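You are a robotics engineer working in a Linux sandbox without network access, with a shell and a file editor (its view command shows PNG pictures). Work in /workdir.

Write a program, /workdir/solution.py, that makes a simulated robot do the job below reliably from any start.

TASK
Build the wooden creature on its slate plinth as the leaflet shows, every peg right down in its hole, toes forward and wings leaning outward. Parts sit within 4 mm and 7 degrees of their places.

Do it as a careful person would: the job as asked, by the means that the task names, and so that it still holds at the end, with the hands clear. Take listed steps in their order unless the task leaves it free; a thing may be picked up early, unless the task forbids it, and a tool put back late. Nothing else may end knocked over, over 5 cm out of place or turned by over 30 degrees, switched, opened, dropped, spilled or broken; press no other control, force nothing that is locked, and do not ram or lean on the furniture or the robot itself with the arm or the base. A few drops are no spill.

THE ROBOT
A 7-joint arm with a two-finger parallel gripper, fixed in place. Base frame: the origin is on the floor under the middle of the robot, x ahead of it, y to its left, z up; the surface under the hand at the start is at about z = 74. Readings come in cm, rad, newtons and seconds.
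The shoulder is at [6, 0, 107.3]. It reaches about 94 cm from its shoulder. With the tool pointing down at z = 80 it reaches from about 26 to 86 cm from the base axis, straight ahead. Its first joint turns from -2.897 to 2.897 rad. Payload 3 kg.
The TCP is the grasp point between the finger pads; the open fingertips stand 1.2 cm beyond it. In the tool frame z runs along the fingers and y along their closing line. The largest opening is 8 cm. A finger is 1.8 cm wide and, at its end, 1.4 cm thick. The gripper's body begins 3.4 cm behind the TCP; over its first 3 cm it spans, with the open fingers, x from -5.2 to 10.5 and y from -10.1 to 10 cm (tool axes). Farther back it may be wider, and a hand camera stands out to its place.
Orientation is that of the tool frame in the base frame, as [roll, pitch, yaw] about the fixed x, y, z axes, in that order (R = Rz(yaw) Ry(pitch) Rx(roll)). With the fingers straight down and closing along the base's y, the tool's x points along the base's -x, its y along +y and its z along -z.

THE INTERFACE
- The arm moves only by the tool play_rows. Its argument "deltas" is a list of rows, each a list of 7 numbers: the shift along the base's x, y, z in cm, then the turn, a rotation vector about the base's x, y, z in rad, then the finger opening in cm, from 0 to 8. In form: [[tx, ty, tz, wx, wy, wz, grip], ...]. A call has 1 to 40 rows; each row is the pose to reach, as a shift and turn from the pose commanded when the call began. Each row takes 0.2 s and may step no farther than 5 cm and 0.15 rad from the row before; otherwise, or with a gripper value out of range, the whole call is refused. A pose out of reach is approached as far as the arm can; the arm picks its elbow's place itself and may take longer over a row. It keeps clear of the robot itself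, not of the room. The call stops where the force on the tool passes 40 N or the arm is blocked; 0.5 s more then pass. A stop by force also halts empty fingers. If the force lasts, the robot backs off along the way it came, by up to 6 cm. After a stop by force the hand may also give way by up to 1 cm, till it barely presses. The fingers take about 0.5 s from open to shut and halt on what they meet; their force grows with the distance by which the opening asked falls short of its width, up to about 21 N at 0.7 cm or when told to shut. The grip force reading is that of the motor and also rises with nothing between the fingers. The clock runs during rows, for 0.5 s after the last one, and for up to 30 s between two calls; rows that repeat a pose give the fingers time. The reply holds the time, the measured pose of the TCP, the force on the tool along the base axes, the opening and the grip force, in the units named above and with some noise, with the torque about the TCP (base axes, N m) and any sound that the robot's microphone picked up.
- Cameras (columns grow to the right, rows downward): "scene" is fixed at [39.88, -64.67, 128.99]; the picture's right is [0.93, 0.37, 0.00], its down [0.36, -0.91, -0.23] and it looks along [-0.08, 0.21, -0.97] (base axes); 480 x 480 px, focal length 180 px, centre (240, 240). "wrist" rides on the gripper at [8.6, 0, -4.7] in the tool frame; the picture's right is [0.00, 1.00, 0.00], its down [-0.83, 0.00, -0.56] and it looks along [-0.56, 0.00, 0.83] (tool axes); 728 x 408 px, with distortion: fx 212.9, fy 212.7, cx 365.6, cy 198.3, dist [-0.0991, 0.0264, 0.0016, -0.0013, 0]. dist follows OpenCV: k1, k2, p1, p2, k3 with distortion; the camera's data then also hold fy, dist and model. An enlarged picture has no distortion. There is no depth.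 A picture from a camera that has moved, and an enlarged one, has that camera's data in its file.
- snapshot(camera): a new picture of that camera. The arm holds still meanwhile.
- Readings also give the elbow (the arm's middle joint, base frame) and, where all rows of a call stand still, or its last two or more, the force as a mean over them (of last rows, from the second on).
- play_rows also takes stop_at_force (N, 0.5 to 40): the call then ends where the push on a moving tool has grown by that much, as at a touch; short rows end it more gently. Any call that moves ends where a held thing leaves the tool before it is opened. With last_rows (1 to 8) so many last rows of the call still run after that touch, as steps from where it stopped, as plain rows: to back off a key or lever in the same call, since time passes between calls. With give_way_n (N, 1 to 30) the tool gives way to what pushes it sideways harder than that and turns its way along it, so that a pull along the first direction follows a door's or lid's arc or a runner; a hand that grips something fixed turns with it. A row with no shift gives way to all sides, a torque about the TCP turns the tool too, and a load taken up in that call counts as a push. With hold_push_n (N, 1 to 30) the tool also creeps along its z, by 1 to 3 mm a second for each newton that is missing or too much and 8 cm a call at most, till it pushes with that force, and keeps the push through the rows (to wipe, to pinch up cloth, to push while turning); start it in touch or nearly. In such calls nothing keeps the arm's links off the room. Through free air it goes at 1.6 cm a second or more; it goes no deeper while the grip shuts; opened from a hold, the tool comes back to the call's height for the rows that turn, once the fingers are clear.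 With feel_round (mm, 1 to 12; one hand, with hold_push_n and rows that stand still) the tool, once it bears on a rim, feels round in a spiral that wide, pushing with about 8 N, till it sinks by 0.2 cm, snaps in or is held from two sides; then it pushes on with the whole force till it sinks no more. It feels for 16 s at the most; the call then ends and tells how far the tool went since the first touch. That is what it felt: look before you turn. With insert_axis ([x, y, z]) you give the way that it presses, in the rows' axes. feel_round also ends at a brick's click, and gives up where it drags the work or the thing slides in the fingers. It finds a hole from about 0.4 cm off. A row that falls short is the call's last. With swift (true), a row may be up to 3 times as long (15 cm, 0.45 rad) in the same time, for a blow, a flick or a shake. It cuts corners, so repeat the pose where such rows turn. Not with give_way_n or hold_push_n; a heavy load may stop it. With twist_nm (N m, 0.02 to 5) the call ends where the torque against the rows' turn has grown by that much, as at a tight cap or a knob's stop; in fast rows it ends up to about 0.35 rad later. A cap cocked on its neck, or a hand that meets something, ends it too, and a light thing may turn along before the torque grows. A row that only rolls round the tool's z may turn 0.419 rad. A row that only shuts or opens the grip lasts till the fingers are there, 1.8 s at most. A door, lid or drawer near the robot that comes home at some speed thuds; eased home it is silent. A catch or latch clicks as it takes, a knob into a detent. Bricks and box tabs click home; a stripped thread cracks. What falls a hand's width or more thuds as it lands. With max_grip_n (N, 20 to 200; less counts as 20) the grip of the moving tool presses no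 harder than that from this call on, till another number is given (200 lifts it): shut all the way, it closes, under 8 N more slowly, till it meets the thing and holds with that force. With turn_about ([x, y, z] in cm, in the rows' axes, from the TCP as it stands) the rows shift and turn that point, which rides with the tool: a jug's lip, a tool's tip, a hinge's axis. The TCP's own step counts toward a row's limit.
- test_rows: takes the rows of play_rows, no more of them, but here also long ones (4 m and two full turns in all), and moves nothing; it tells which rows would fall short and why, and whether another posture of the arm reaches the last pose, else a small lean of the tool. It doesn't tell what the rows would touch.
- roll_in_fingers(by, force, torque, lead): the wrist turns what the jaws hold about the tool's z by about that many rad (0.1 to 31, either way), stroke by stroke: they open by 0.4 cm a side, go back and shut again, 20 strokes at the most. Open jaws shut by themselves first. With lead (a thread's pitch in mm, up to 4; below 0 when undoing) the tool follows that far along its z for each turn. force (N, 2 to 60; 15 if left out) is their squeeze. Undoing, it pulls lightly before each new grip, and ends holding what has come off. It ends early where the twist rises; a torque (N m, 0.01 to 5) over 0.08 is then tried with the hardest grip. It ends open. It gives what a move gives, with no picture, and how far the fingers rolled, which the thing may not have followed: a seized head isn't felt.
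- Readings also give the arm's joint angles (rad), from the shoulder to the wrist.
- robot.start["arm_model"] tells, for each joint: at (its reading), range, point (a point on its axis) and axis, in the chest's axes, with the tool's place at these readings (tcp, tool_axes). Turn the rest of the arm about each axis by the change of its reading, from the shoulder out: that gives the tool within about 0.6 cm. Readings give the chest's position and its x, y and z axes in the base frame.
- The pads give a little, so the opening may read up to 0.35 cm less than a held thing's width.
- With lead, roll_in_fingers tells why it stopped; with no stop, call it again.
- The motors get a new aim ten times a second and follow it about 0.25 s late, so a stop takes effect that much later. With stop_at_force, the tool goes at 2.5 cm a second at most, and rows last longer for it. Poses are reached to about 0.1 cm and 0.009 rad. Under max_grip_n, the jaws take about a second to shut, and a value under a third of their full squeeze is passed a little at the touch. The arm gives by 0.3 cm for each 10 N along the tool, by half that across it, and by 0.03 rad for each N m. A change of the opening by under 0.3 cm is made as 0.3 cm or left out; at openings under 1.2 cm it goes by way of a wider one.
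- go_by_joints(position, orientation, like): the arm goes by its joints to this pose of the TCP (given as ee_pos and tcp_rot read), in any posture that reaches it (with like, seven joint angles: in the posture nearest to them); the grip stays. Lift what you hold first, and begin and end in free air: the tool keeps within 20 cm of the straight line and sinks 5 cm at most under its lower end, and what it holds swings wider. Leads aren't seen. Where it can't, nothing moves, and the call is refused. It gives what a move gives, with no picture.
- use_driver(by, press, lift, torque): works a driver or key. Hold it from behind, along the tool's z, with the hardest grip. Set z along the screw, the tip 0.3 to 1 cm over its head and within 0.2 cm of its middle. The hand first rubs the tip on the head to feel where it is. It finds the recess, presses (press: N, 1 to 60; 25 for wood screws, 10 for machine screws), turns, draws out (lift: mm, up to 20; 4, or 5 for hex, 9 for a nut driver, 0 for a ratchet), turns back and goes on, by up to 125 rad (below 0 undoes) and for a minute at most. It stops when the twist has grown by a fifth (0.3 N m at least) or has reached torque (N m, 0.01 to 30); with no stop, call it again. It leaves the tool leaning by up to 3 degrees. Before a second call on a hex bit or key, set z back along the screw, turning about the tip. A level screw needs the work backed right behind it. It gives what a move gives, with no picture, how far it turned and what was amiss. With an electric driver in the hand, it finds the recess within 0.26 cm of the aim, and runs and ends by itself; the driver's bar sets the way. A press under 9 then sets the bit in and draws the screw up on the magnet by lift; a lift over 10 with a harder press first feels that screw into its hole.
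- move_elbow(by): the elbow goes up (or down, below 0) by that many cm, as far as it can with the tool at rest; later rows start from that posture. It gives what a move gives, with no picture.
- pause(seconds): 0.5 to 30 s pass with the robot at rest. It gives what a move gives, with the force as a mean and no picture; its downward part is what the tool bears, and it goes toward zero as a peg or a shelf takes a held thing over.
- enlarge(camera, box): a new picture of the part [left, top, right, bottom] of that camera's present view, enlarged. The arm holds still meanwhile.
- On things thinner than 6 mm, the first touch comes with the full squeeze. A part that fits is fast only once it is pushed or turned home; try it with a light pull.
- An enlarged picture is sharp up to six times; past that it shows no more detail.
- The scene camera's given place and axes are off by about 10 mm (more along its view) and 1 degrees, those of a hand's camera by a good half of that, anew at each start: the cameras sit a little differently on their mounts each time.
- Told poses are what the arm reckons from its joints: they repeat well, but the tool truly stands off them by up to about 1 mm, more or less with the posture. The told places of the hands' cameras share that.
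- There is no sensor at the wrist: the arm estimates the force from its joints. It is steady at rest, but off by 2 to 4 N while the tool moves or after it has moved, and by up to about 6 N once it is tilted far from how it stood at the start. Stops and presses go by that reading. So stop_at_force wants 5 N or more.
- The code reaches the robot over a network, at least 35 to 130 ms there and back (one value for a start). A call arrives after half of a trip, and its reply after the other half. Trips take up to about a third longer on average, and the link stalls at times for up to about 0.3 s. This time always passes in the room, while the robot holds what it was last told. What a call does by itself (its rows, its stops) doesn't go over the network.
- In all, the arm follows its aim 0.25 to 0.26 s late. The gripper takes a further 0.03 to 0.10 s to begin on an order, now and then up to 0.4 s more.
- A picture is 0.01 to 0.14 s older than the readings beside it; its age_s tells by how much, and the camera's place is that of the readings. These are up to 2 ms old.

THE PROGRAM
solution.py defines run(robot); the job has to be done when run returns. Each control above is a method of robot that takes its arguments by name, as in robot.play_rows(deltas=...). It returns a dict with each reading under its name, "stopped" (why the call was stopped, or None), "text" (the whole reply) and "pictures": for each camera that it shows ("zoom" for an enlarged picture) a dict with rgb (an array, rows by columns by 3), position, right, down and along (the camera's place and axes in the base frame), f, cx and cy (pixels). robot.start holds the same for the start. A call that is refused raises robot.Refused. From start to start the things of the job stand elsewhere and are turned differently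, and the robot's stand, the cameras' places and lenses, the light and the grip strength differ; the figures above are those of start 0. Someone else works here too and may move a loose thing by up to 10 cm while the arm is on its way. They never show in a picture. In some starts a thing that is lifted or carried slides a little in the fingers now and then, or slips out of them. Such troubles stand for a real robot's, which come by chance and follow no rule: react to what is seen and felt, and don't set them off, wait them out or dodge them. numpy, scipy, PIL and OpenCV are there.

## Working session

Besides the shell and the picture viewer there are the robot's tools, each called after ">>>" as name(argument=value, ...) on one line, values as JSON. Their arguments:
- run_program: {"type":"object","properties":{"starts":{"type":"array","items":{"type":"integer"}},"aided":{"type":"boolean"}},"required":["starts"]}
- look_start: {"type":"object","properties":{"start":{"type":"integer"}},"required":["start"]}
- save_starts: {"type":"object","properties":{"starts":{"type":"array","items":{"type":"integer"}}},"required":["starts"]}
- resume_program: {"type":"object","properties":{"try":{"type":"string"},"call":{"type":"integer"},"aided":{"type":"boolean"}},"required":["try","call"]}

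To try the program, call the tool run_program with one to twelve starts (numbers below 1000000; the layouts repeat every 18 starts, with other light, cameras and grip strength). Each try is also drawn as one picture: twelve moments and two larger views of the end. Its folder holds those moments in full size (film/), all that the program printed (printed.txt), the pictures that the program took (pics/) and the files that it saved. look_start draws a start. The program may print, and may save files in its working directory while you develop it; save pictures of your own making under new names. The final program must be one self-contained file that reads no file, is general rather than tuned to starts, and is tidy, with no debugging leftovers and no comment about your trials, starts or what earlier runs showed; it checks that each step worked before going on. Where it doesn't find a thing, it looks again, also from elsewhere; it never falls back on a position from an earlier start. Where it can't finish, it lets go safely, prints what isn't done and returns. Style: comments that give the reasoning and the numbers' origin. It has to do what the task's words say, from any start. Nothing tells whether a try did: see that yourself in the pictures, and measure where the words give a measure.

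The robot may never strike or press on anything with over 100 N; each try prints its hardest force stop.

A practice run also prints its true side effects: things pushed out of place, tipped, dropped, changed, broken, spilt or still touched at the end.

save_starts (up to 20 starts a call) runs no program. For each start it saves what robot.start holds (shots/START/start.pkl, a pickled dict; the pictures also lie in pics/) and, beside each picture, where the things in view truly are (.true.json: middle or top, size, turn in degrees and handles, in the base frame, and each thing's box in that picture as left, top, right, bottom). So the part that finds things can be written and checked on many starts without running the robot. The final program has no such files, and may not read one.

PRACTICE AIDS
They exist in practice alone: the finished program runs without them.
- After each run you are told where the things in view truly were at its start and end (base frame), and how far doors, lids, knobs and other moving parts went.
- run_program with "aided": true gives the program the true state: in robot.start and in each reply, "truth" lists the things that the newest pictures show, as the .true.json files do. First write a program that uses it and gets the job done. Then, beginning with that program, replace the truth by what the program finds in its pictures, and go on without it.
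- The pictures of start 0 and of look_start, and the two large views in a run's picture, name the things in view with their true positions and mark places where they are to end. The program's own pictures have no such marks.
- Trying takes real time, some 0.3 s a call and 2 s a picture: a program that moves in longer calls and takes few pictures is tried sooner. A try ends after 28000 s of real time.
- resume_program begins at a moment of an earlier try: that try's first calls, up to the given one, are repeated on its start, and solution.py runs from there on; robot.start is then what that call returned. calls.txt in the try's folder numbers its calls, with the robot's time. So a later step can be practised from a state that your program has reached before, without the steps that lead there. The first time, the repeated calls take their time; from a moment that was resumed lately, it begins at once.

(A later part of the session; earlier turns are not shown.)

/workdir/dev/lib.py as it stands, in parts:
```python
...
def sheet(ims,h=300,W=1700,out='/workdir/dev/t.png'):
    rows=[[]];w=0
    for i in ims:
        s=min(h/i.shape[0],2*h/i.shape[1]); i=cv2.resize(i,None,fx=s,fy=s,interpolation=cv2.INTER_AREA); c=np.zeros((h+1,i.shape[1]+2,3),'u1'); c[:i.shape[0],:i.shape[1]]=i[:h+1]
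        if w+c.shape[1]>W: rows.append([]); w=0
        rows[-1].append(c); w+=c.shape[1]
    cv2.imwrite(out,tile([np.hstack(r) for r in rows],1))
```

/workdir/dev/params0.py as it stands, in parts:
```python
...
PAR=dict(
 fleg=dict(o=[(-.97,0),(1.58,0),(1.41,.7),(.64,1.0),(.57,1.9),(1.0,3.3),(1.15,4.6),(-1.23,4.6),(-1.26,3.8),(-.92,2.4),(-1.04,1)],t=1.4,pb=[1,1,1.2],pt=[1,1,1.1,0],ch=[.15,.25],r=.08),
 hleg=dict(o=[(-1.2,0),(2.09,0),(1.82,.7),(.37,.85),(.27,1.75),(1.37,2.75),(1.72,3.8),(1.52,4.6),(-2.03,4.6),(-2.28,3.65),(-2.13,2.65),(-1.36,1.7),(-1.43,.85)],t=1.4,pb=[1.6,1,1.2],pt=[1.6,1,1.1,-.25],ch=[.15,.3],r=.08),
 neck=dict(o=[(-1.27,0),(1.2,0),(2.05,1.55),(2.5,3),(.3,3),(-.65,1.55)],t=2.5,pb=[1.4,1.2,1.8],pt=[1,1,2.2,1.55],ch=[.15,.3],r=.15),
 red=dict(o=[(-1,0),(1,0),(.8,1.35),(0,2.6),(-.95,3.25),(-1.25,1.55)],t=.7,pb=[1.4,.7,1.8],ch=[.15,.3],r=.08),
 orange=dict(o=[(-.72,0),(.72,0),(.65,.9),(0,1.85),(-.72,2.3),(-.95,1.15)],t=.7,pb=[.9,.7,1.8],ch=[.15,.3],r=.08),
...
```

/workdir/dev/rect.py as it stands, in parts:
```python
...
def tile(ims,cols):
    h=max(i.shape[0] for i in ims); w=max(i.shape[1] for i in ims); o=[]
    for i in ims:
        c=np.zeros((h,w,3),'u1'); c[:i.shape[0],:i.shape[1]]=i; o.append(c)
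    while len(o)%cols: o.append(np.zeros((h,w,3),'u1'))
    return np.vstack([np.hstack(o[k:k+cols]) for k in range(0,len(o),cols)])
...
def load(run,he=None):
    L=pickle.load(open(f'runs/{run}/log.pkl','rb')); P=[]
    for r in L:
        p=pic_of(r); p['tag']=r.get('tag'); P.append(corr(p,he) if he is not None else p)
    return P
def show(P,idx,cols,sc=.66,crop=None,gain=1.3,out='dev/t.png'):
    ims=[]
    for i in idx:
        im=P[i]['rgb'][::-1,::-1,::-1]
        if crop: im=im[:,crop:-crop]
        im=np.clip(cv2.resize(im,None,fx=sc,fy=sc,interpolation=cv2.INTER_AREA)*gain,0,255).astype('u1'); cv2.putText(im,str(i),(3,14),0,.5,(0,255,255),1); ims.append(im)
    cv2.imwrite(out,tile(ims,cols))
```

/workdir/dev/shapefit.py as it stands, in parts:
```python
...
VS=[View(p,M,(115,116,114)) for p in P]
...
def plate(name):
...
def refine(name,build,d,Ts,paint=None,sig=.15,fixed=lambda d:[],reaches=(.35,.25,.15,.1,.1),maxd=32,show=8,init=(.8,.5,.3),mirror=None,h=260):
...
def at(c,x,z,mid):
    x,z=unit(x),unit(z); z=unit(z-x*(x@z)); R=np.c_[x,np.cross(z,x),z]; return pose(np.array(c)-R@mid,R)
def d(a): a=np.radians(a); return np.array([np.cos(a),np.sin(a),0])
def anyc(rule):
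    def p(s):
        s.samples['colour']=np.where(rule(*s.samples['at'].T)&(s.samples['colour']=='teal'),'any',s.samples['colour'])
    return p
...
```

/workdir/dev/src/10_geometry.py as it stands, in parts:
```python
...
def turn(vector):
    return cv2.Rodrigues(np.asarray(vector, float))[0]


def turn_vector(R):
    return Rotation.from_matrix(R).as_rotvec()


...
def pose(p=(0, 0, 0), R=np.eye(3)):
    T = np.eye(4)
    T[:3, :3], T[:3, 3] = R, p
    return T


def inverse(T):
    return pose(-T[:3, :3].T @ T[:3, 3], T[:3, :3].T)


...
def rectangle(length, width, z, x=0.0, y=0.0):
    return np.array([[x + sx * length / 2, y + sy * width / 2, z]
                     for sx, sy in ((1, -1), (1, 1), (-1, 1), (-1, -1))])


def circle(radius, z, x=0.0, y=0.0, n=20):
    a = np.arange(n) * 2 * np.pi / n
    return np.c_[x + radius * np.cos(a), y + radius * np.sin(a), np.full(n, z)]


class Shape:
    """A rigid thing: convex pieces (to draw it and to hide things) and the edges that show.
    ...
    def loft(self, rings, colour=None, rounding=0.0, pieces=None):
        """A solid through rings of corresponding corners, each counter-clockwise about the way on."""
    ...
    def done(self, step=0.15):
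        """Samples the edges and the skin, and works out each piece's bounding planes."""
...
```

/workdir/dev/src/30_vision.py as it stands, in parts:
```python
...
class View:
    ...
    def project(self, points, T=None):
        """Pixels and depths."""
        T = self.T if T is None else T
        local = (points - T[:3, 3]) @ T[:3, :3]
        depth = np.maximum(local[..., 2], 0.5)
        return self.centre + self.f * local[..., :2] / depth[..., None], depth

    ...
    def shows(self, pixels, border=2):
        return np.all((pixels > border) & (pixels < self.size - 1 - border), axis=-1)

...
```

View /workdir/dev/t.png

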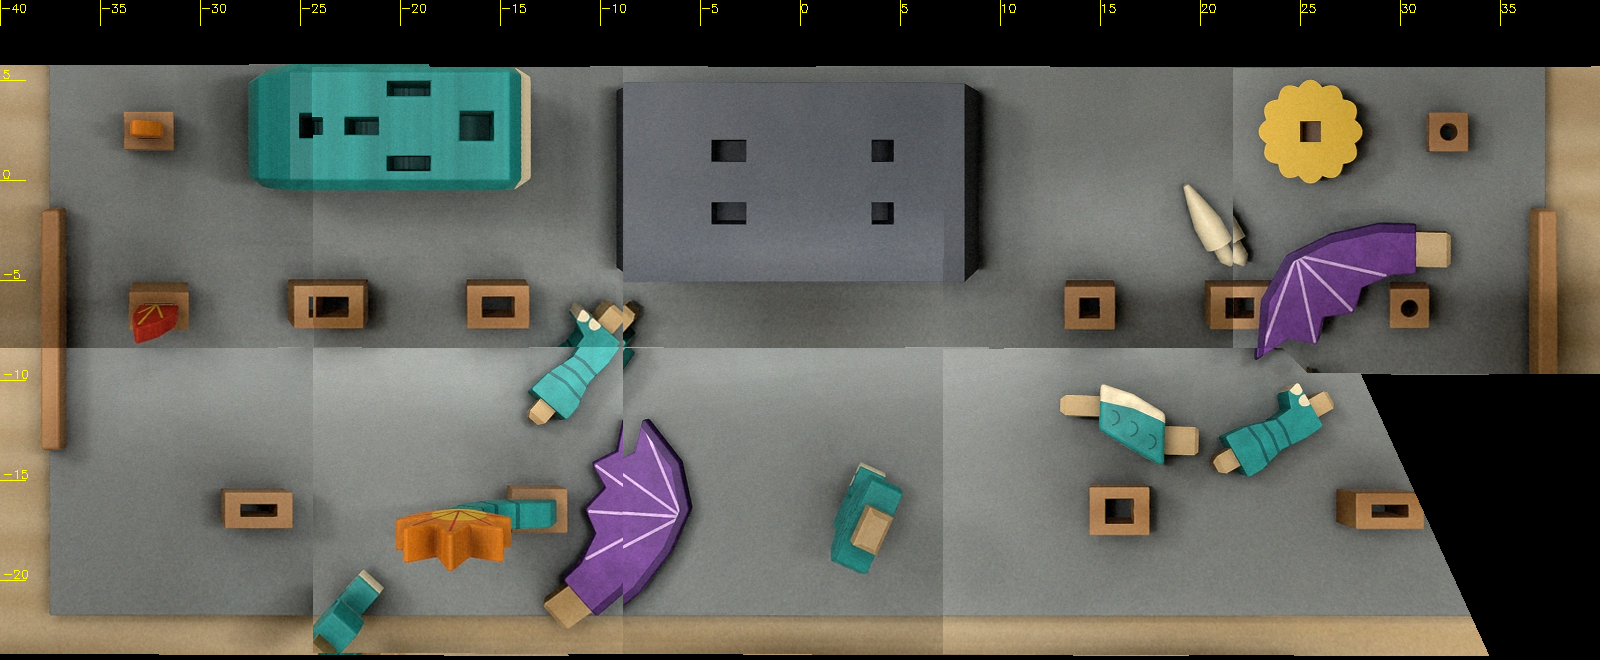

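```bash
cd /workdir/dev && cat > sf3.py <<'EOF'
from shapefit import *
import shapefit
PL=pose([58.5,7,74.6],turn([0,0,np.pi/2]))
H={'orange':(-32.5,2.5,2.5,1.9,1.8,None),'red':(-32,-6.5,3,2,1.8,None),'h1':(-23.3,-6.5,3.1,2.4,1.2,(1.7,1.1)),'h2':(-15,-6.5,3.1,2.4,1.2,(1.7,1.1)),'f1':(14.5,-6.5,2.5,2.4,1.2,(1.1,1.1)),'f2':(22,-6.5,2.5,2.4,1.2,(1.1,1.1)),
'horn1':(32.5,2.5,2,2,1.3,.43),'horn2':(30.5,-6.5,2,2,1.3,.43),'w1':(-27,-16.5,3.4,1.9,1.8,(1.9,.7)),'w2':(29.5,-16.5,3.4,1.9,1.8,(1.9,.7)),'tail':(-13.2,-16.5,2.8,2.3,1.8,None),'neck':(16,-16.5,3,2.4,1.8,(1.5,1.3))}
ims=[]
for nm,(x,y,l,w,h,hole) in H.items():
    def b(d):
        s=Shape('holder').loft([rectangle(d['s'][0],d['s'][1],0),rectangle(d['s'][0],d['s'][1],d['s'][2])])
        if 'hole' in d: s.hole(rectangle(*d['hole'],d['s'][2]))
        if 'r' in d: s.hole(circle(d['r'],d['s'][2]))
        return s
    D=dict(s=[l,w,h])
    if isinstance(hole,tuple): D['hole']=list(hole)
    elif hole: D['r']=hole
    import io,contextlib
    with contextlib.redirect_stdout(io.StringIO()):
        ims+=refine('H'+nm,b,D,[PL@pose([x,y,0])],show=1,maxd=36,init=(.5,.3))
    dd,Ts=pickle.load(open(f'fit_H{nm}.pkl','rb'))
    print(nm,(inverse(PL)@Ts[0])[:3,3].round(2),turn_vector((inverse(PL)@Ts[0])[:3,:3]).round(3),{k:np.round(v,2).tolist() for k,v in dd.items()})
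sheet(ims,200)
EOF
time python sf3.py
```

```text
orange [-32.57   2.5   -0.01] [ 0.001 -0.001 -0.   ] {'s': [2.47, 1.88, 1.85]}
red [-32.08  -6.51   0.  ] [-0.007  0.002 -0.   ] {'s': [2.97, 1.89, 1.81]}
h1 [-23.58  -6.53  -0.01] [-0.002  0.002 -0.002] {'s': [3.17, 2.18, 1.22], 'hole': [1.67, 1.06]}
h2 [-15.06  -6.52  -0.  ] [0.004 0.    0.   ] {'s': [3.16, 2.17, 1.23], 'hole': [1.68, 1.08]}
f1 [14.46 -6.55 -0.  ] [ 0.001 -0.002  0.   ] {'s': [2.57, 2.18, 1.22], 'hole': [1.07, 1.07]}
f2 [21.96 -6.56  0.  ] [ 0.002  0.001 -0.002] {'s': [2.55, 2.18, 1.22], 'hole': [1.07, 1.08]}
horn1 [32.48  2.45  0.01] [ 0.005 -0.     0.002] {'s': [1.96, 1.98, 1.34], 'r': 0.45}
horn2 [30.48 -6.58  0.01] [-0.006 -0.005  0.004] {'s': [1.96, 1.96, 1.33], 'r': 0.44}
w1 [-27.1  -16.53  -0.  ] [-0.006  0.002 -0.002] {'s': [3.38, 1.77, 1.82], 'hole': [1.85, 0.63]}
w2 [ 29.46 -16.6   -0.01] [-0.001 -0.    -0.002] {'s': [3.37, 1.77, 1.83], 'hole': [1.85, 0.63]}
tail [-13.08 -16.54   0.01] [-0.01   0.003 -0.001] {'s': [2.77, 2.18, 1.82]}
neck [ 15.95 -16.56   0.01] [ 0.003 -0.004  0.002] {'s': [2.98, 2.38, 1.81], 'hole': [1.45, 1.24]}
real	0m14.331s
user	0m25.711s
sys	0m0.691s
```

View /workdir/dev/t.png

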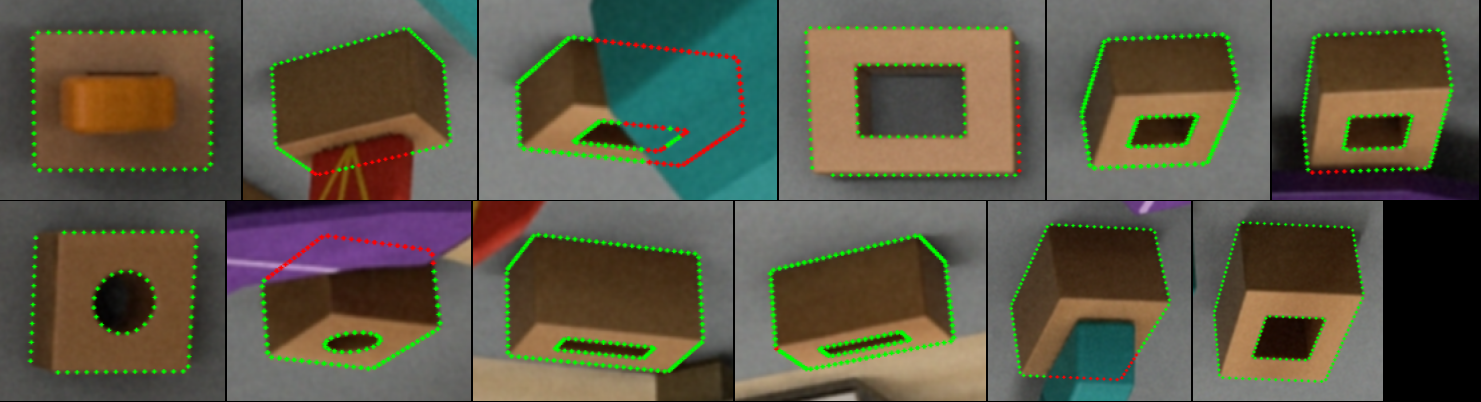

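```bash
cd /workdir/dev
cat > sf4.py <<'EOF'
from shapefit import *
import glob
B=[]
for f in glob.glob('fit_H*.pkl'):
    dd,Ts=pickle.load(open(f,'rb')); B.append((Shape('holder').loft([rectangle(*dd['s'][:2],0),rectangle(*dd['s'])]).done(),Ts[0]))
for v in VS: v.blockers=[b for b in B if v.shows(v.project(b[1][:3,3])[0],-80)]
ims=[]
def wing_pose(c,yaw,tilt,side):
    pass
for nm in sys.argv[1:]:
    D=PAR.get(nm)
    if nm=='tail':
        D=dict(D); D['o']=[(-1.4,0),(.87,0),(.25,1.2),(-1.58,1.5),(-2.67,2.06),(-3.05,2.55),(-3.3,3.3),(-4.6,3.2),(-4.05,1.48),(-2.73,.35)]
        D['o2']=[(-4.58,3.3),(-3.3,3.3),(-2.1,4.93),(-3.07,5.11),(-2.67,6.96),(-3.81,6.3),(-4.55,8),(-5.01,6.28),(-6.15,7),(-5.57,5.13),(-6.64,5.26),(-5.67,3.55)]
        ims+=refine(nm,plate(nm),D,[pose([75.04,-6.08,76.42],turn([0,0,np.pi/2]))],fixed=lambda d:[d['o'][0,1],d['o'][1,1],d['pb'][2]-1.8],show=14,maxd=40)[4:]
    if nm=='neck':
        D=dict(D,h=3.); D['o']=[(-1.3,0),(1.3,0),(2.16,1.5),(2.7,3.),(.5,3.),(-.5,1.5)]; D['pt']=[1,1,2.2,1.6]; D['ch']=[.2,.26]
        ims+=refine(nm,plate(nm),D,[pickle.load(open('fit_neck.pkl','rb'))[1][0]],anyc(lambda x,y,z:x-.43*z>.6),fixed=lambda d:[d['o'][0,1],d['o'][1,1],d['o'][3,1]-d['h'],d['o'][4,1]-d['h']],show=4,reaches=(.12,.1,.1),init=(.2,.1))
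sheet(ims,330)
EOF
time python sf4.py tail neck
```

```text
== tail 14 views
  o [[-1.28, -0.0], [0.83, 0.0], [0.23, 1.21], [-1.66, 1.56], [-2.83, 2.19], [-3.03, 2.53], [-3.3, 3.27], [-4.6, 2.85], [-4.06, 1.51], [-2.74, 0.36]]
  o2 [[-4.53, 3.5], [-3.39, 3.23], [-2.1, 4.96], [-3.06, 5.15], [-2.65, 6.99], [-3.79, 6.35], [-4.51, 8.05], [-4.99, 6.33], [-6.13, 7.05], [-5.57, 5.19], [-6.63, 5.32], [-5.64, 3.58]]
  t 1.18
  pb [1.19, 1.09, 1.8]
  ch [0.15, 0.3]
  r 0.08
  mid [75.023 -8.908 79.623] o [75.021 -6.042 76.466] x [-0.     1.    -0.011] z [0.    0.011 1.   ] size [7.461 1.183 9.852] low 74.66 agree 0.8
== neck 9 views
  o [[-1.3, -0.0], [1.3, 0.0], [2.17, 1.51], [2.72, 3.18], [0.51, 3.18], [-0.48, 1.54]]
  t 2.47
  pb [1.4, 1.22, 1.82]
  pt [1.0, 1.0, 2.01, 1.64]
  ch [0.19, 0.25]
  r 0.15
  h 3.18
  mid [70.761 23.458 75.84 ] o [71.515 25.118 75.837] x [-1.     0.027  0.012] z [-0.028 -1.    -0.003] size [4.015 2.466 7.008] low 74.59 agree 0.89
real	0m14.477s
user	0m18.754s
sys	0m0.857s
```

View /workdir/dev/t.png

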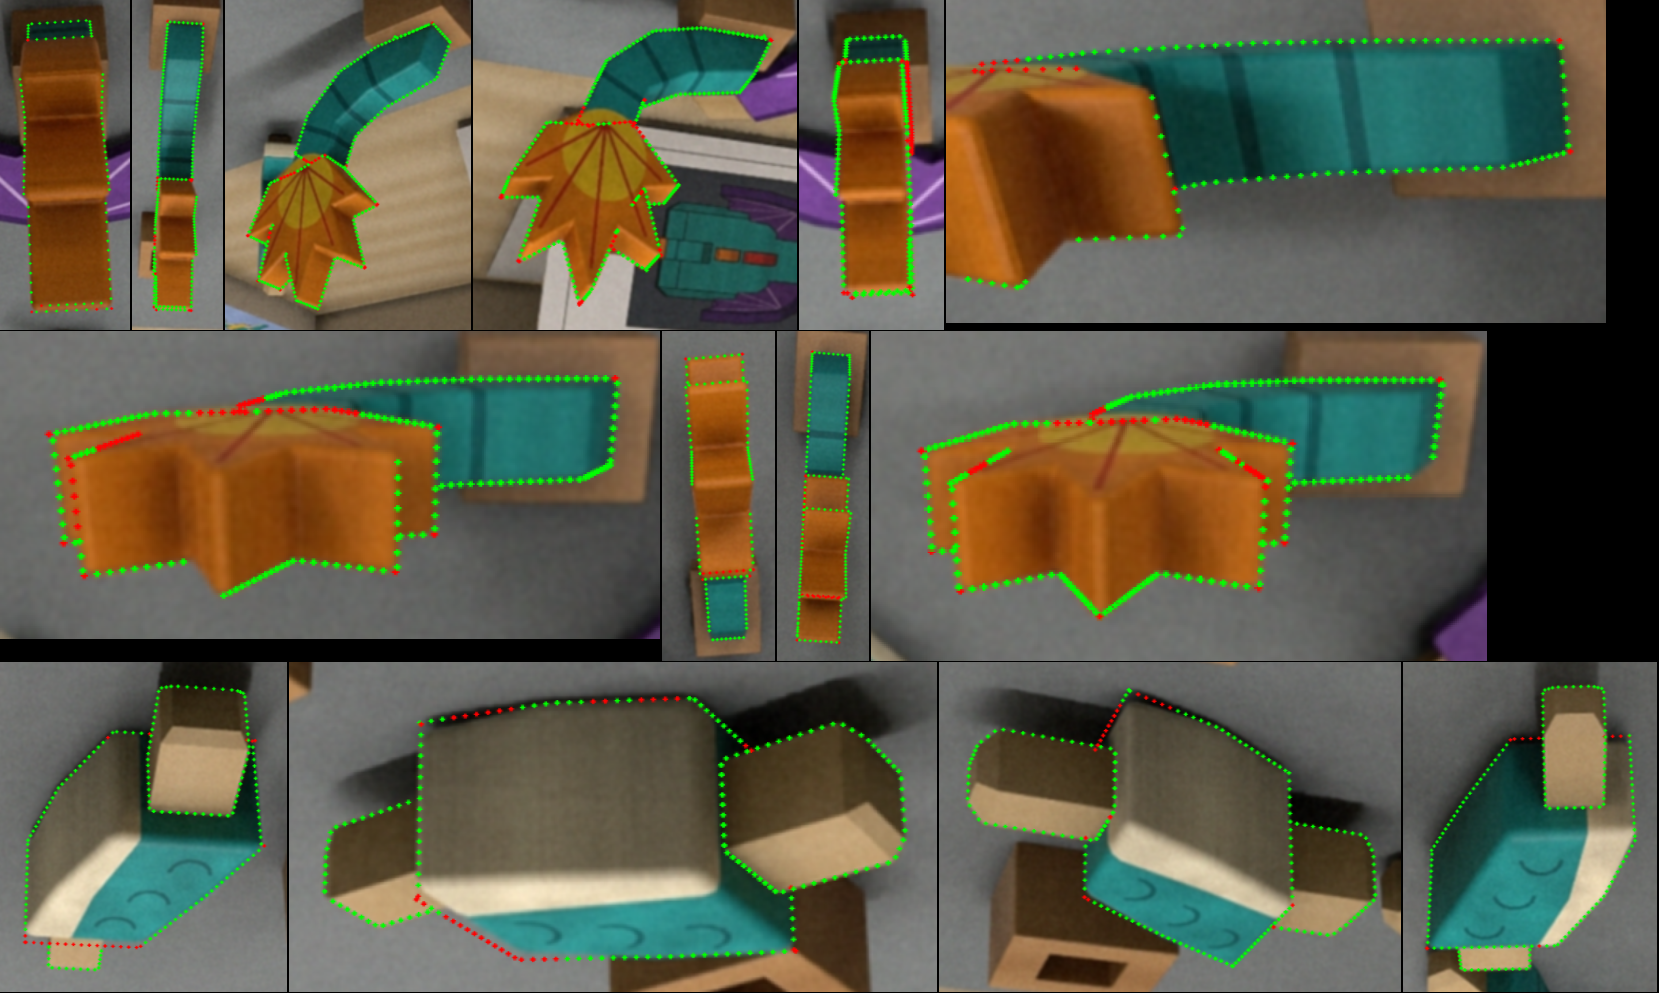

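```bash
cd /workdir/dev && cat > sf5.py <<'EOF'
from shapefit import *
import glob
B=[]
for f in glob.glob('fit_H*.pkl'):
    dd,Ts=pickle.load(open(f,'rb')); B.append((Shape('holder').loft([rectangle(*dd['s'][:2],0),rectangle(*dd['s'])]).done(),Ts[0]))
for v in VS: v.blockers=[b for b in B if v.shows(v.project(b[1][:3,3])[0],-80)]
ims=[]
if __name__=='__main__':
  for nm in sys.argv[1:]:
    if nm=='neck':
        def b(d):
            s=Shape('teal').loft([rectangle(l,w,z,x) for l,w,z,x in d['g']],rounding=d['r'])
            h=d['g'][2][2]
            return s.peg(1.4,1.2,0,-1.8,chamfer=d['ch']).peg(1,1,h,5.2,d['x'],chamfer=d['ch'])
        D=dict(g=[[2.6,2.5,0,0],[2.65,2.4,1.5,.85],[2.2,2.2,3.2,1.6]],r=.15,x=1.6,ch=[.2,.26])
        ims+=refine('neck2',b,D,[pickle.load(open('fit_neck.pkl','rb'))[1][0]],anyc(lambda x,y,z:x-.43*z>.6),fixed=lambda d:[d['g'][0,2]],show=4,reaches=(.2,.12,.1,.1),init=(.2,.1))
    if nm=='horn':
        def b(d):
            s=Shape('cream').loft([circle(r,z) for r,z in d['g']])
            return s.loft([circle(r,z) for r,z in d['p']],'cream')
        D=dict(g=[[.72,0],[.72,1.2],[.4,2.6],[.12,3.5]],p=[[.12,-1.3],[.4,-.85],[.4,0]])
        z=np.array([np.cos(np.radians(-61+90)),np.sin(np.radians(-61+90)),0])
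        best=[]
        for a in range(0,360,10):
            T=at([60.8,27.7,75.3],EZ,d(a),[0,0,1.15]); s=b(D).done(); c=T[:3,3]
            vs=[v for v in VS if v.shows(v.project(c)[0],50) and 5<v.project(c)[1]<25]
            T,ag=fit(s,T,vs,(.3,.15)); best.append((ag,a,T))
        ag,a,T=max(best,key=lambda b:b[0]); print(ag,a)
        ims+=refine('horn',b,D,[T],fixed=lambda d:[d['g'][0,1],d['p'][2,1]],show=4,reaches=(.2,.12,.1,.1),init=(.2,.1))
    if nm=='wing':
        D=PAR['wing']; Ts=[]; ms=[]
        for c in([76,-2.6,74.9],[64.1,34.8,75.7]):
            best=[]; c=np.array(c)
            vs=[v for v in VS if v.shows(v.project(c)[0],50) and 5<v.project(c)[1]<32 and v.f/v.project(c)[1]>22][:6]
            for m in(1,-1):
                s=plate('wing')(dict(D,lean=m*.27)).done()
                for tl in([77] if c[0]>70 else [96]):
                  for a in([-138+90,-138-90,-138,-138+180] if c[0]>70 else [90,-90,0,180]):
                   for sg in(1,-1):
                    z=np.sin(np.radians(tl))*d(a)+np.cos(np.radians(tl))*EZ; x=sg*d(a+90)
                    T,ag=fit(s,at(c,x,z,s.middle),vs,(.8,.5,.3,.15)); best.append((ag,m,a,sg,T))
            best.sort(key=lambda b:-b[0]); print([b[:4] for b in best[:4]]); Ts.append(best[0][4]); ms.append(best[0][1])
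        ims+=refine('wing',plate('wing'),D,Ts,fixed=lambda d:[d['o'][0,1],d['o'][1,1],d['pb'][2]-1.8],show=8,mirror=ms)
  sheet(ims,300)
EOF
time python sf5.py neck horn wing
```

```text
== neck2 9 views
  g [[2.59, 2.43, 0.0, -0.01], [2.64, 2.55, 1.54, 0.85], [2.26, 2.13, 3.2, 1.57]]
  r 0.15
  x 1.61
  ch [0.18, 0.24]
  mid [70.759 23.453 75.847] o [71.51  25.13  75.846] x [-0.999  0.032  0.013] z [-0.032 -0.999 -0.005] size [4.01  2.547 7.   ] low 74.56 agree 0.91
0.893048128342246 210
== horn 14 views
  g [[0.74, -0.0], [0.74, 1.2], [0.43, 2.55], [0.15, 3.51]]
  p [[0.11, -1.28], [0.4, -0.9], [0.4, 0.0]]
  mid [60.886 27.693 75.317] o [61.856 28.243 75.318] x [-0.053  0.091  0.994] z [-0.87  -0.493 -0.001] size [1.477 1.477 4.797] low 74.58 agree 0.88
[(0.7376362112321878, 1, -228, -1), (0.19782608695652174, -1, -228, -1), (0.19758412424503882, -1, -138, 1), (0.19416498993963782, -1, -228, 1)]
[(0.7980935875216638, -1, -90, -1), (0.38671875, 1, -90, -1), (0.17578947368421052, 1, -90, 1), (0.171602787456446, 1, 180, 1)]
== wing 26 views
  o [[-1.26, -0.0], [1.28, -0.0], [1.4, 1.89], [0.91, 4.36], [-0.09, 6.5], [-2.3, 7.7], [-5.32, 7.88], [-4.29, 6.4], [-4.67, 5.04], [-3.28, 4.7], [-3.18, 3.23], [-1.89, 2.8], [-1.29, 1.28]]
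  t 0.59
  lean 0.29
  pb [1.81, 0.61, 1.8]
  ch [0.17, 0.24]
  r 0.06
  mid [76.09  -2.677 74.859] o [79.703 -3.752 75.246] x [ 0.743  0.669 -0.008] z [-0.65   0.725  0.228] size [6.719 2.864 9.679] low 74.58 agree 0.89
  mid [64.167 34.766 75.661] o [62.202 37.916 74.902] x [-1.     0.001  0.005] z [-0.001 -0.993 -0.115] size [6.719 2.864 9.679] low 74.59 agree 0.95
real	0m35.597s
user	0m45.604s
sys	0m0.784s
```

View /workdir/dev/t.png

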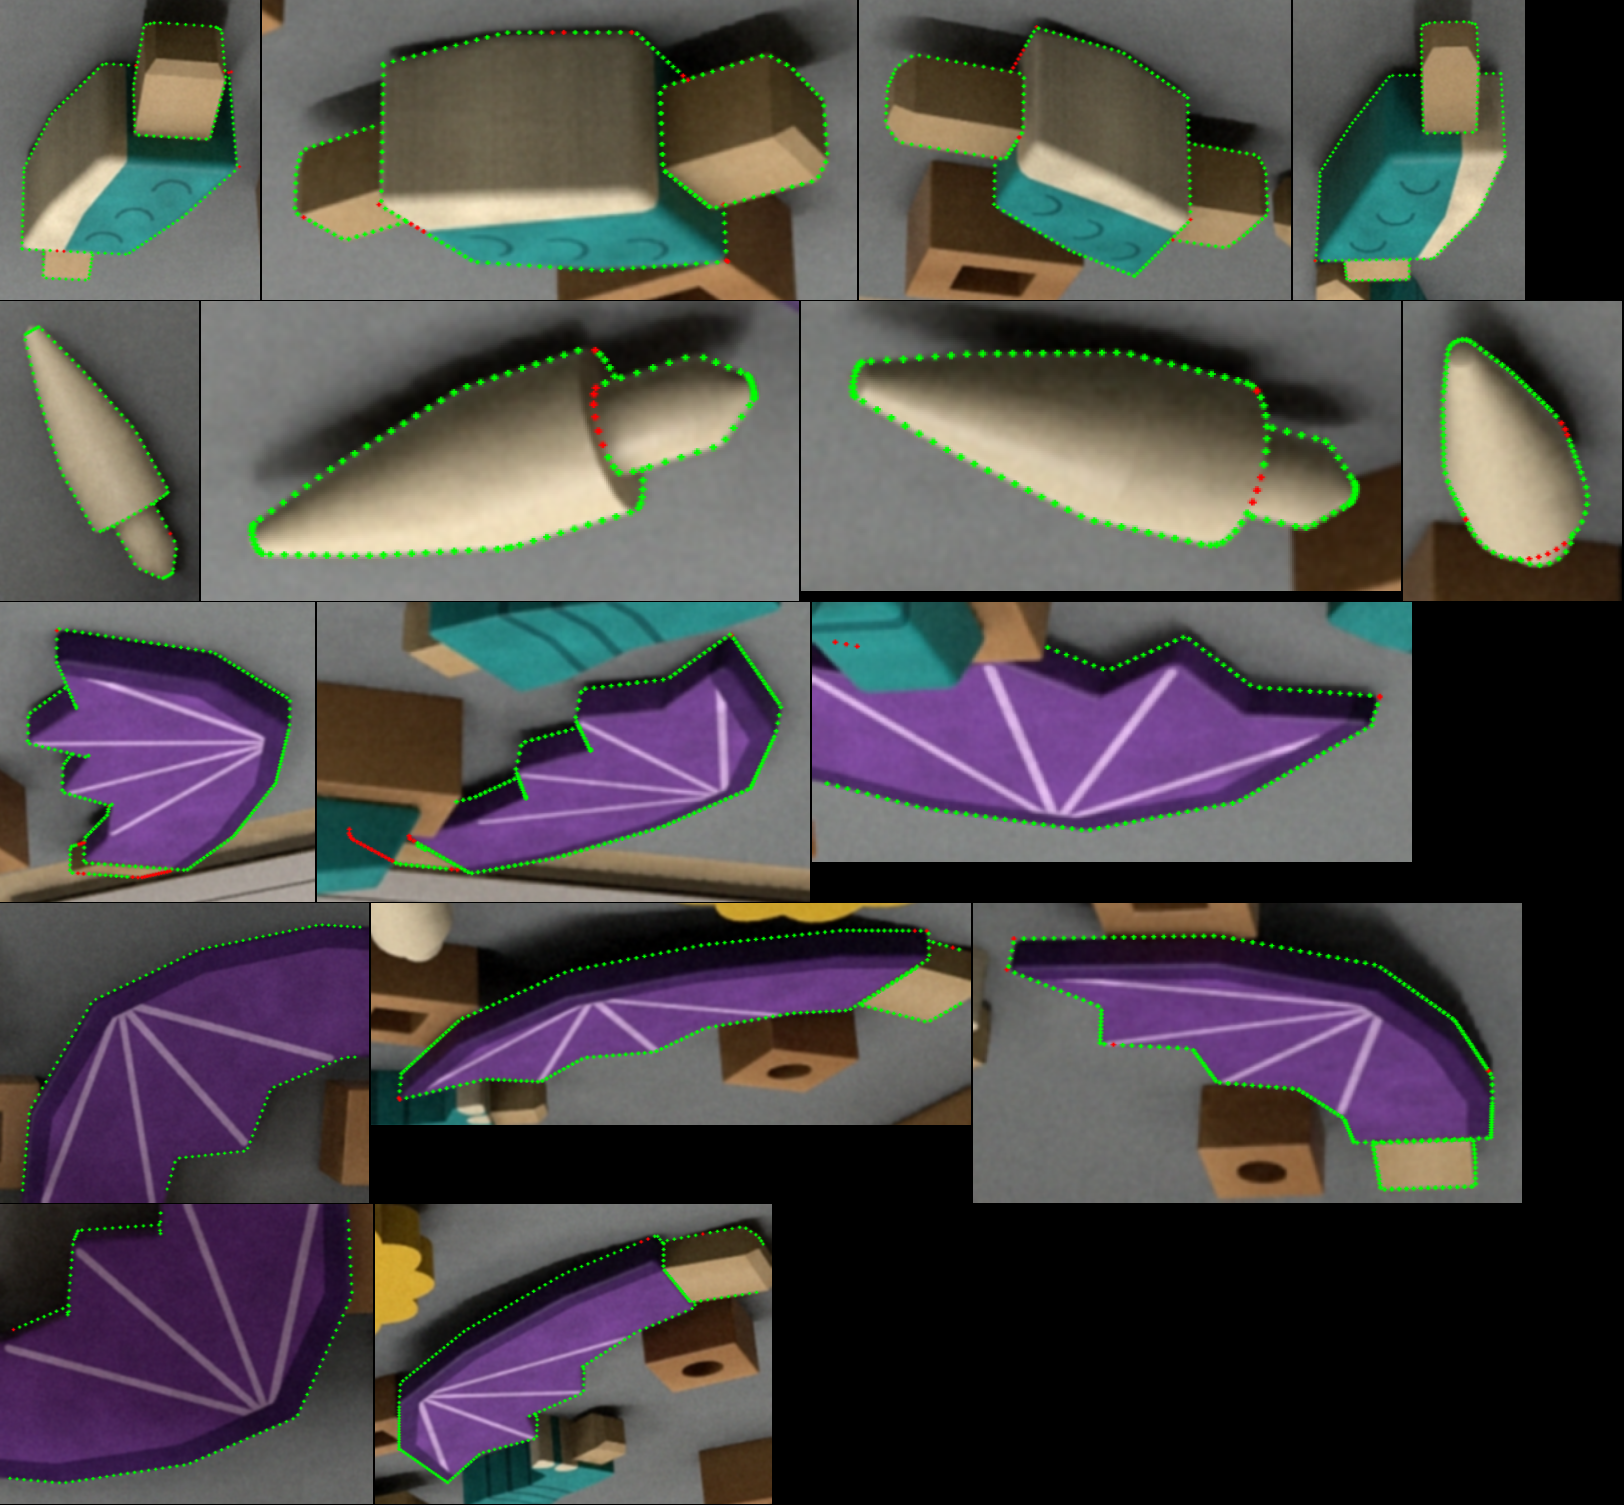

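```bash
cd /workdir
python -c "
import sys; sys.path.insert(0,'dev')
from rect import *
P=load('009_start3'); show(P,[24,25,26,27,28,29,69,70,71,72,73,66],3,.75)"
```

```text
(no output)
```

View /workdir/dev/t.png

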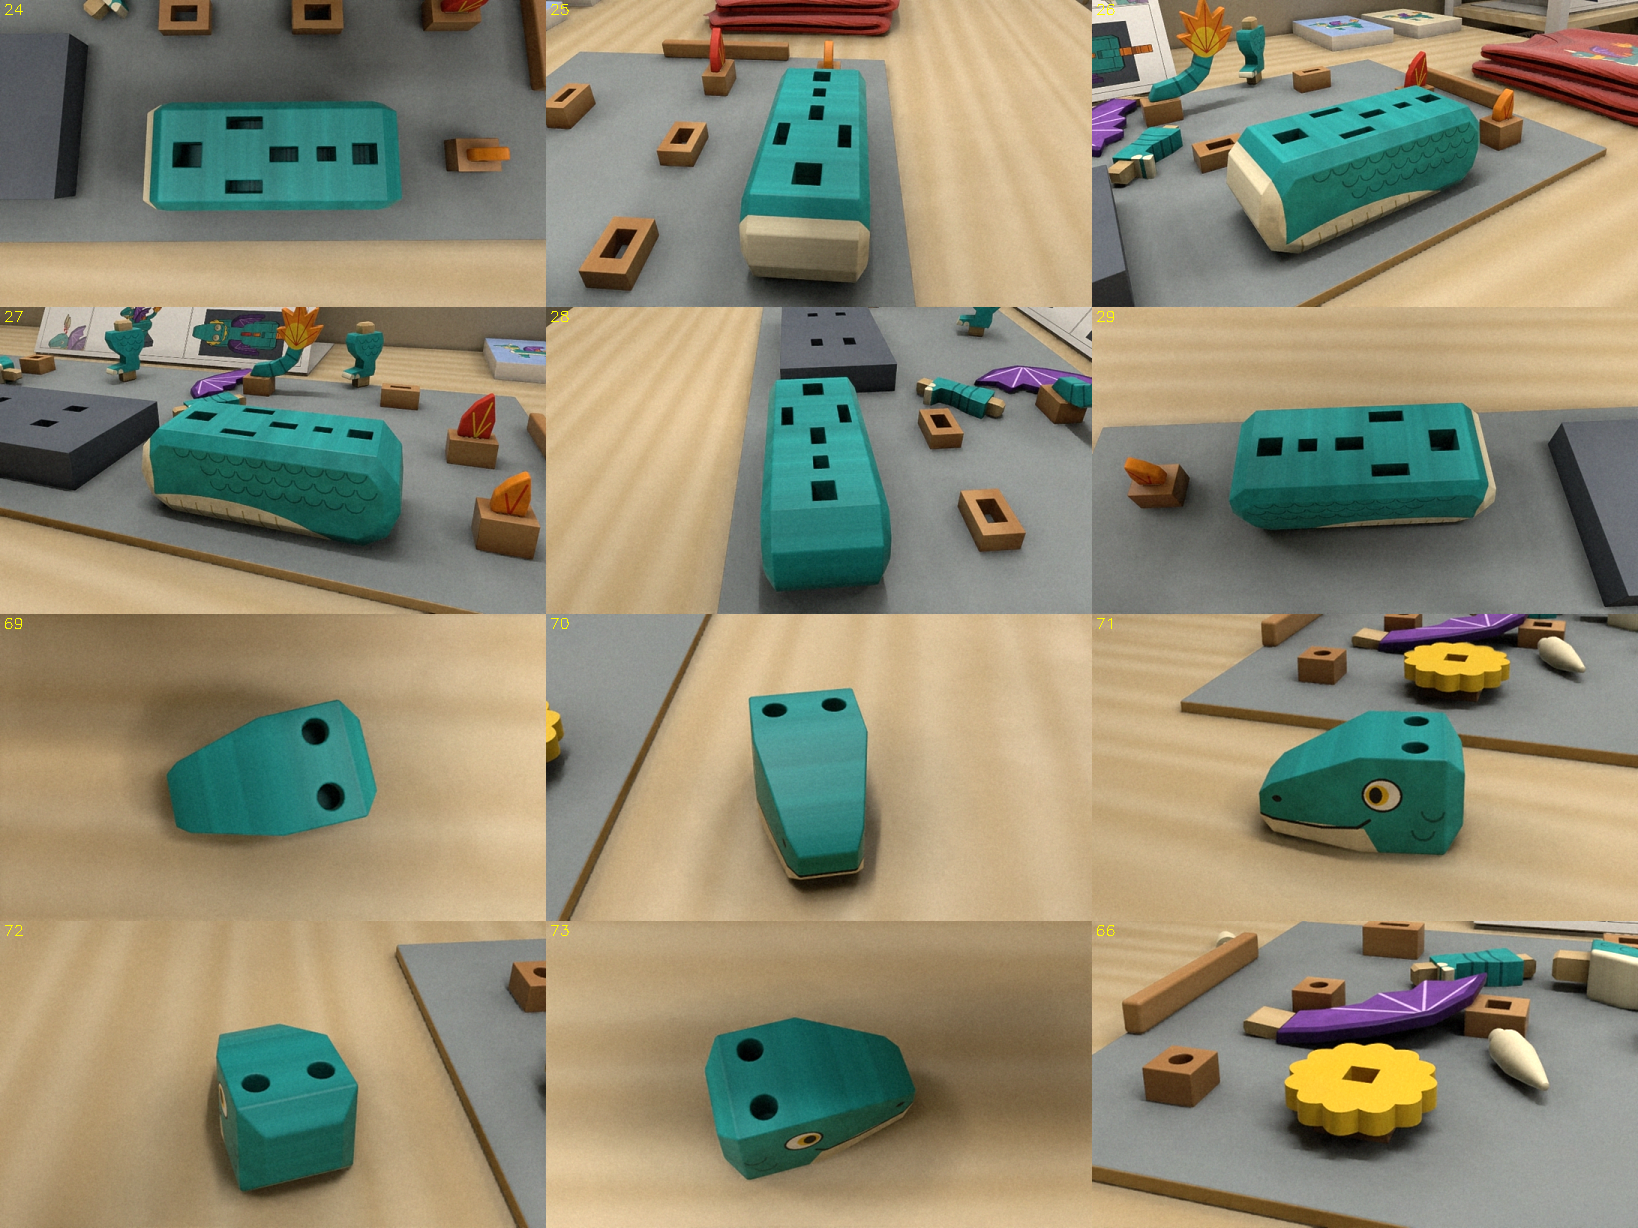

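```bash
cd /workdir/dev && cat > sf6.py <<'EOF'
from sf5 import *
def section(x,hw,z0,z1,cy=0,cz=0):
    if cy==0: return np.array([[x,hw,z0],[x,hw,z1],[x,-hw,z1],[x,-hw,z0]])
    return np.array([[x,hw-cy,z0],[x,hw,z0+cz],[x,hw,z1-cz],[x,hw-cy,z1],[x,cy-hw,z1],[x,-hw,z1-cz],[x,-hw,z0+cz],[x,cy-hw,z0]])
ims=[]
for nm in sys.argv[1:]:
    if nm=='body':
        def b(d):
            s=Shape('teal').loft([section(*g,*d['c']) for g in d['g']],rounding=.03)
            for x,y,l,w in d['h']:
                for sg in((1,-1) if abs(y)>1 else (1,)): s.hole(rectangle(l,w,5,x,sg*y))
            return s
        D=dict(g=[[-7.05,1.9,1.2,3.9],[-6.6,2.4,.5,4.55],[-5.8,2.75,0,5],[-4,2.8,0,5],[5.5,2.8,0,5],[6.4,2.6,.35,4.4],[7.05,2.1,1.2,3.6]],c=[.5,.7],h=[[4.22,0,1.48,1.28],[1.33,1.6,1.88,.68],[-.68,0,1.48,.78],[-2.83,0,.98,.78],[-4.77,0,1.28,1.08]])
        ims+=refine(nm,b,D,[pose([56,-13.6,74.6],turn([0,0,np.pi/2]))],anyc(lambda x,y,z:((x>6)&(z<4))|((z<1.2)&(x>-4))),sig=.25,fixed=lambda d:[d['g'][3,2],d['g'][4,2],d['g'][3,3]-5,d['g'][4,3]-5,d['g'][2,3]-5,d['h'][0,1],d['h'][2,1],d['h'][3,1],d['h'][4,1],d['g'][0,0]+d['g'][-1,0]],show=30,init=(.3,.2))
        ims=ims[:9]
    if nm=='head':
        def b(d):
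            s=Shape('teal').loft([section(*g) for g in d['g']],rounding=.08)
            for sg in(1,-1): s.hole(circle(d['h'][2],d['g'][1][3],d['h'][0],sg*d['h'][1]))
            return s
        D=dict(g=[[-3.4,1.3,.5,2.7],[-2.8,1.9,0,3.4],[-.2,1.9,0,3.4],[1.4,1.5,.15,2.7],[2.9,1.15,.3,2.0],[3.4,.9,.5,1.5]],h=[-1.87,1.05,.44])
        ims+=refine(nm,b,D,[pose([44.1,33.5,74],turn([0,0,np.radians(103)]))],anyc(lambda x,y,z:((x>-.3)&(z<.9))),sig=.25,fixed=lambda d:[d['g'][1,2],d['g'][0,0]+d['g'][-1,0]],show=5,init=(.3,.2))
    if nm=='ruff':
        def b(d):
            a=np.arange(48)*np.pi/24; r=np.tile([d['r'][0],d['r'][1],d['r'][2],d['r'][1]],12); ring=lambda z:np.c_[r*np.cos(a),r*np.sin(a),0*a+z]
            return Shape('yellow').loft([ring(0),ring(d['t'])]).hole(rectangle(*d['h'],d['t']))
        D=dict(r=[2.45,2.37,2.12],t=.8,h=[1.08,1.08])
        ims+=refine(nm,b,D,[pose([56,32.5,75.5],turn([0,0,np.pi/2]))],show=3,init=(.3,.2))
sheet(ims,260)
EOF
time python sf6.py body head ruff
```

```text
== body 8 views
  g [[-6.89, 2.35, 1.74, 3.24], [-6.53, 2.56, 0.92, 4.15], [-5.68, 2.78, 0.21, 5.0], [-4.08, 2.8, 0.0, 5.0], [5.76, 2.79, 0.0, 5.0], [6.38, 2.54, 0.43, 4.42], [6.89, 2.61, 1.37, 3.73]]
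  c [0.5, 0.69]
  h [[4.35, 0.0, 1.47, 1.27], [1.45, 1.6, 1.87, 0.66], [-0.56, 0.0, 1.46, 0.77], [-2.71, 0.0, 0.98, 0.75], [-4.65, 0.0, 1.26, 1.07]]
  mid [ 56.02  -13.711  77.087] o [ 56.016 -13.711  74.586] x [-0.  1. -0.] z [0.001 0.    1.   ] size [13.777  5.595  5.   ] low 74.58 agree 0.95
== head 5 views
  g [[-3.39, 1.19, 0.7, 2.63], [-2.79, 1.9, -0.0, 3.38], [-0.12, 1.9, 0.01, 3.41], [1.42, 1.55, 0.11, 2.7], [2.91, 1.19, 0.21, 2.01], [3.39, 0.89, 0.6, 1.51]]
  h [-1.81, 1.05, 0.44]
  mid [44.164 33.496 75.683] o [44.165 33.492 73.977] x [-0.22   0.975 -0.002] z [-0.     0.002  1.   ] size [6.788 3.808 3.411] low 73.98 agree 0.95
== ruff 13 views
  r [2.61, 2.52, 2.3]
  t 0.82
  h [1.04, 1.05]
  mid [56.06  32.477 75.903] o [56.06  32.477 75.493] x [-0.001  1.     0.001] z [ 0.    -0.001  1.   ] size [5.216 5.216 0.819] low 75.49 agree 0.95
real	0m14.222s
user	0m21.430s
sys	0m0.891s
```

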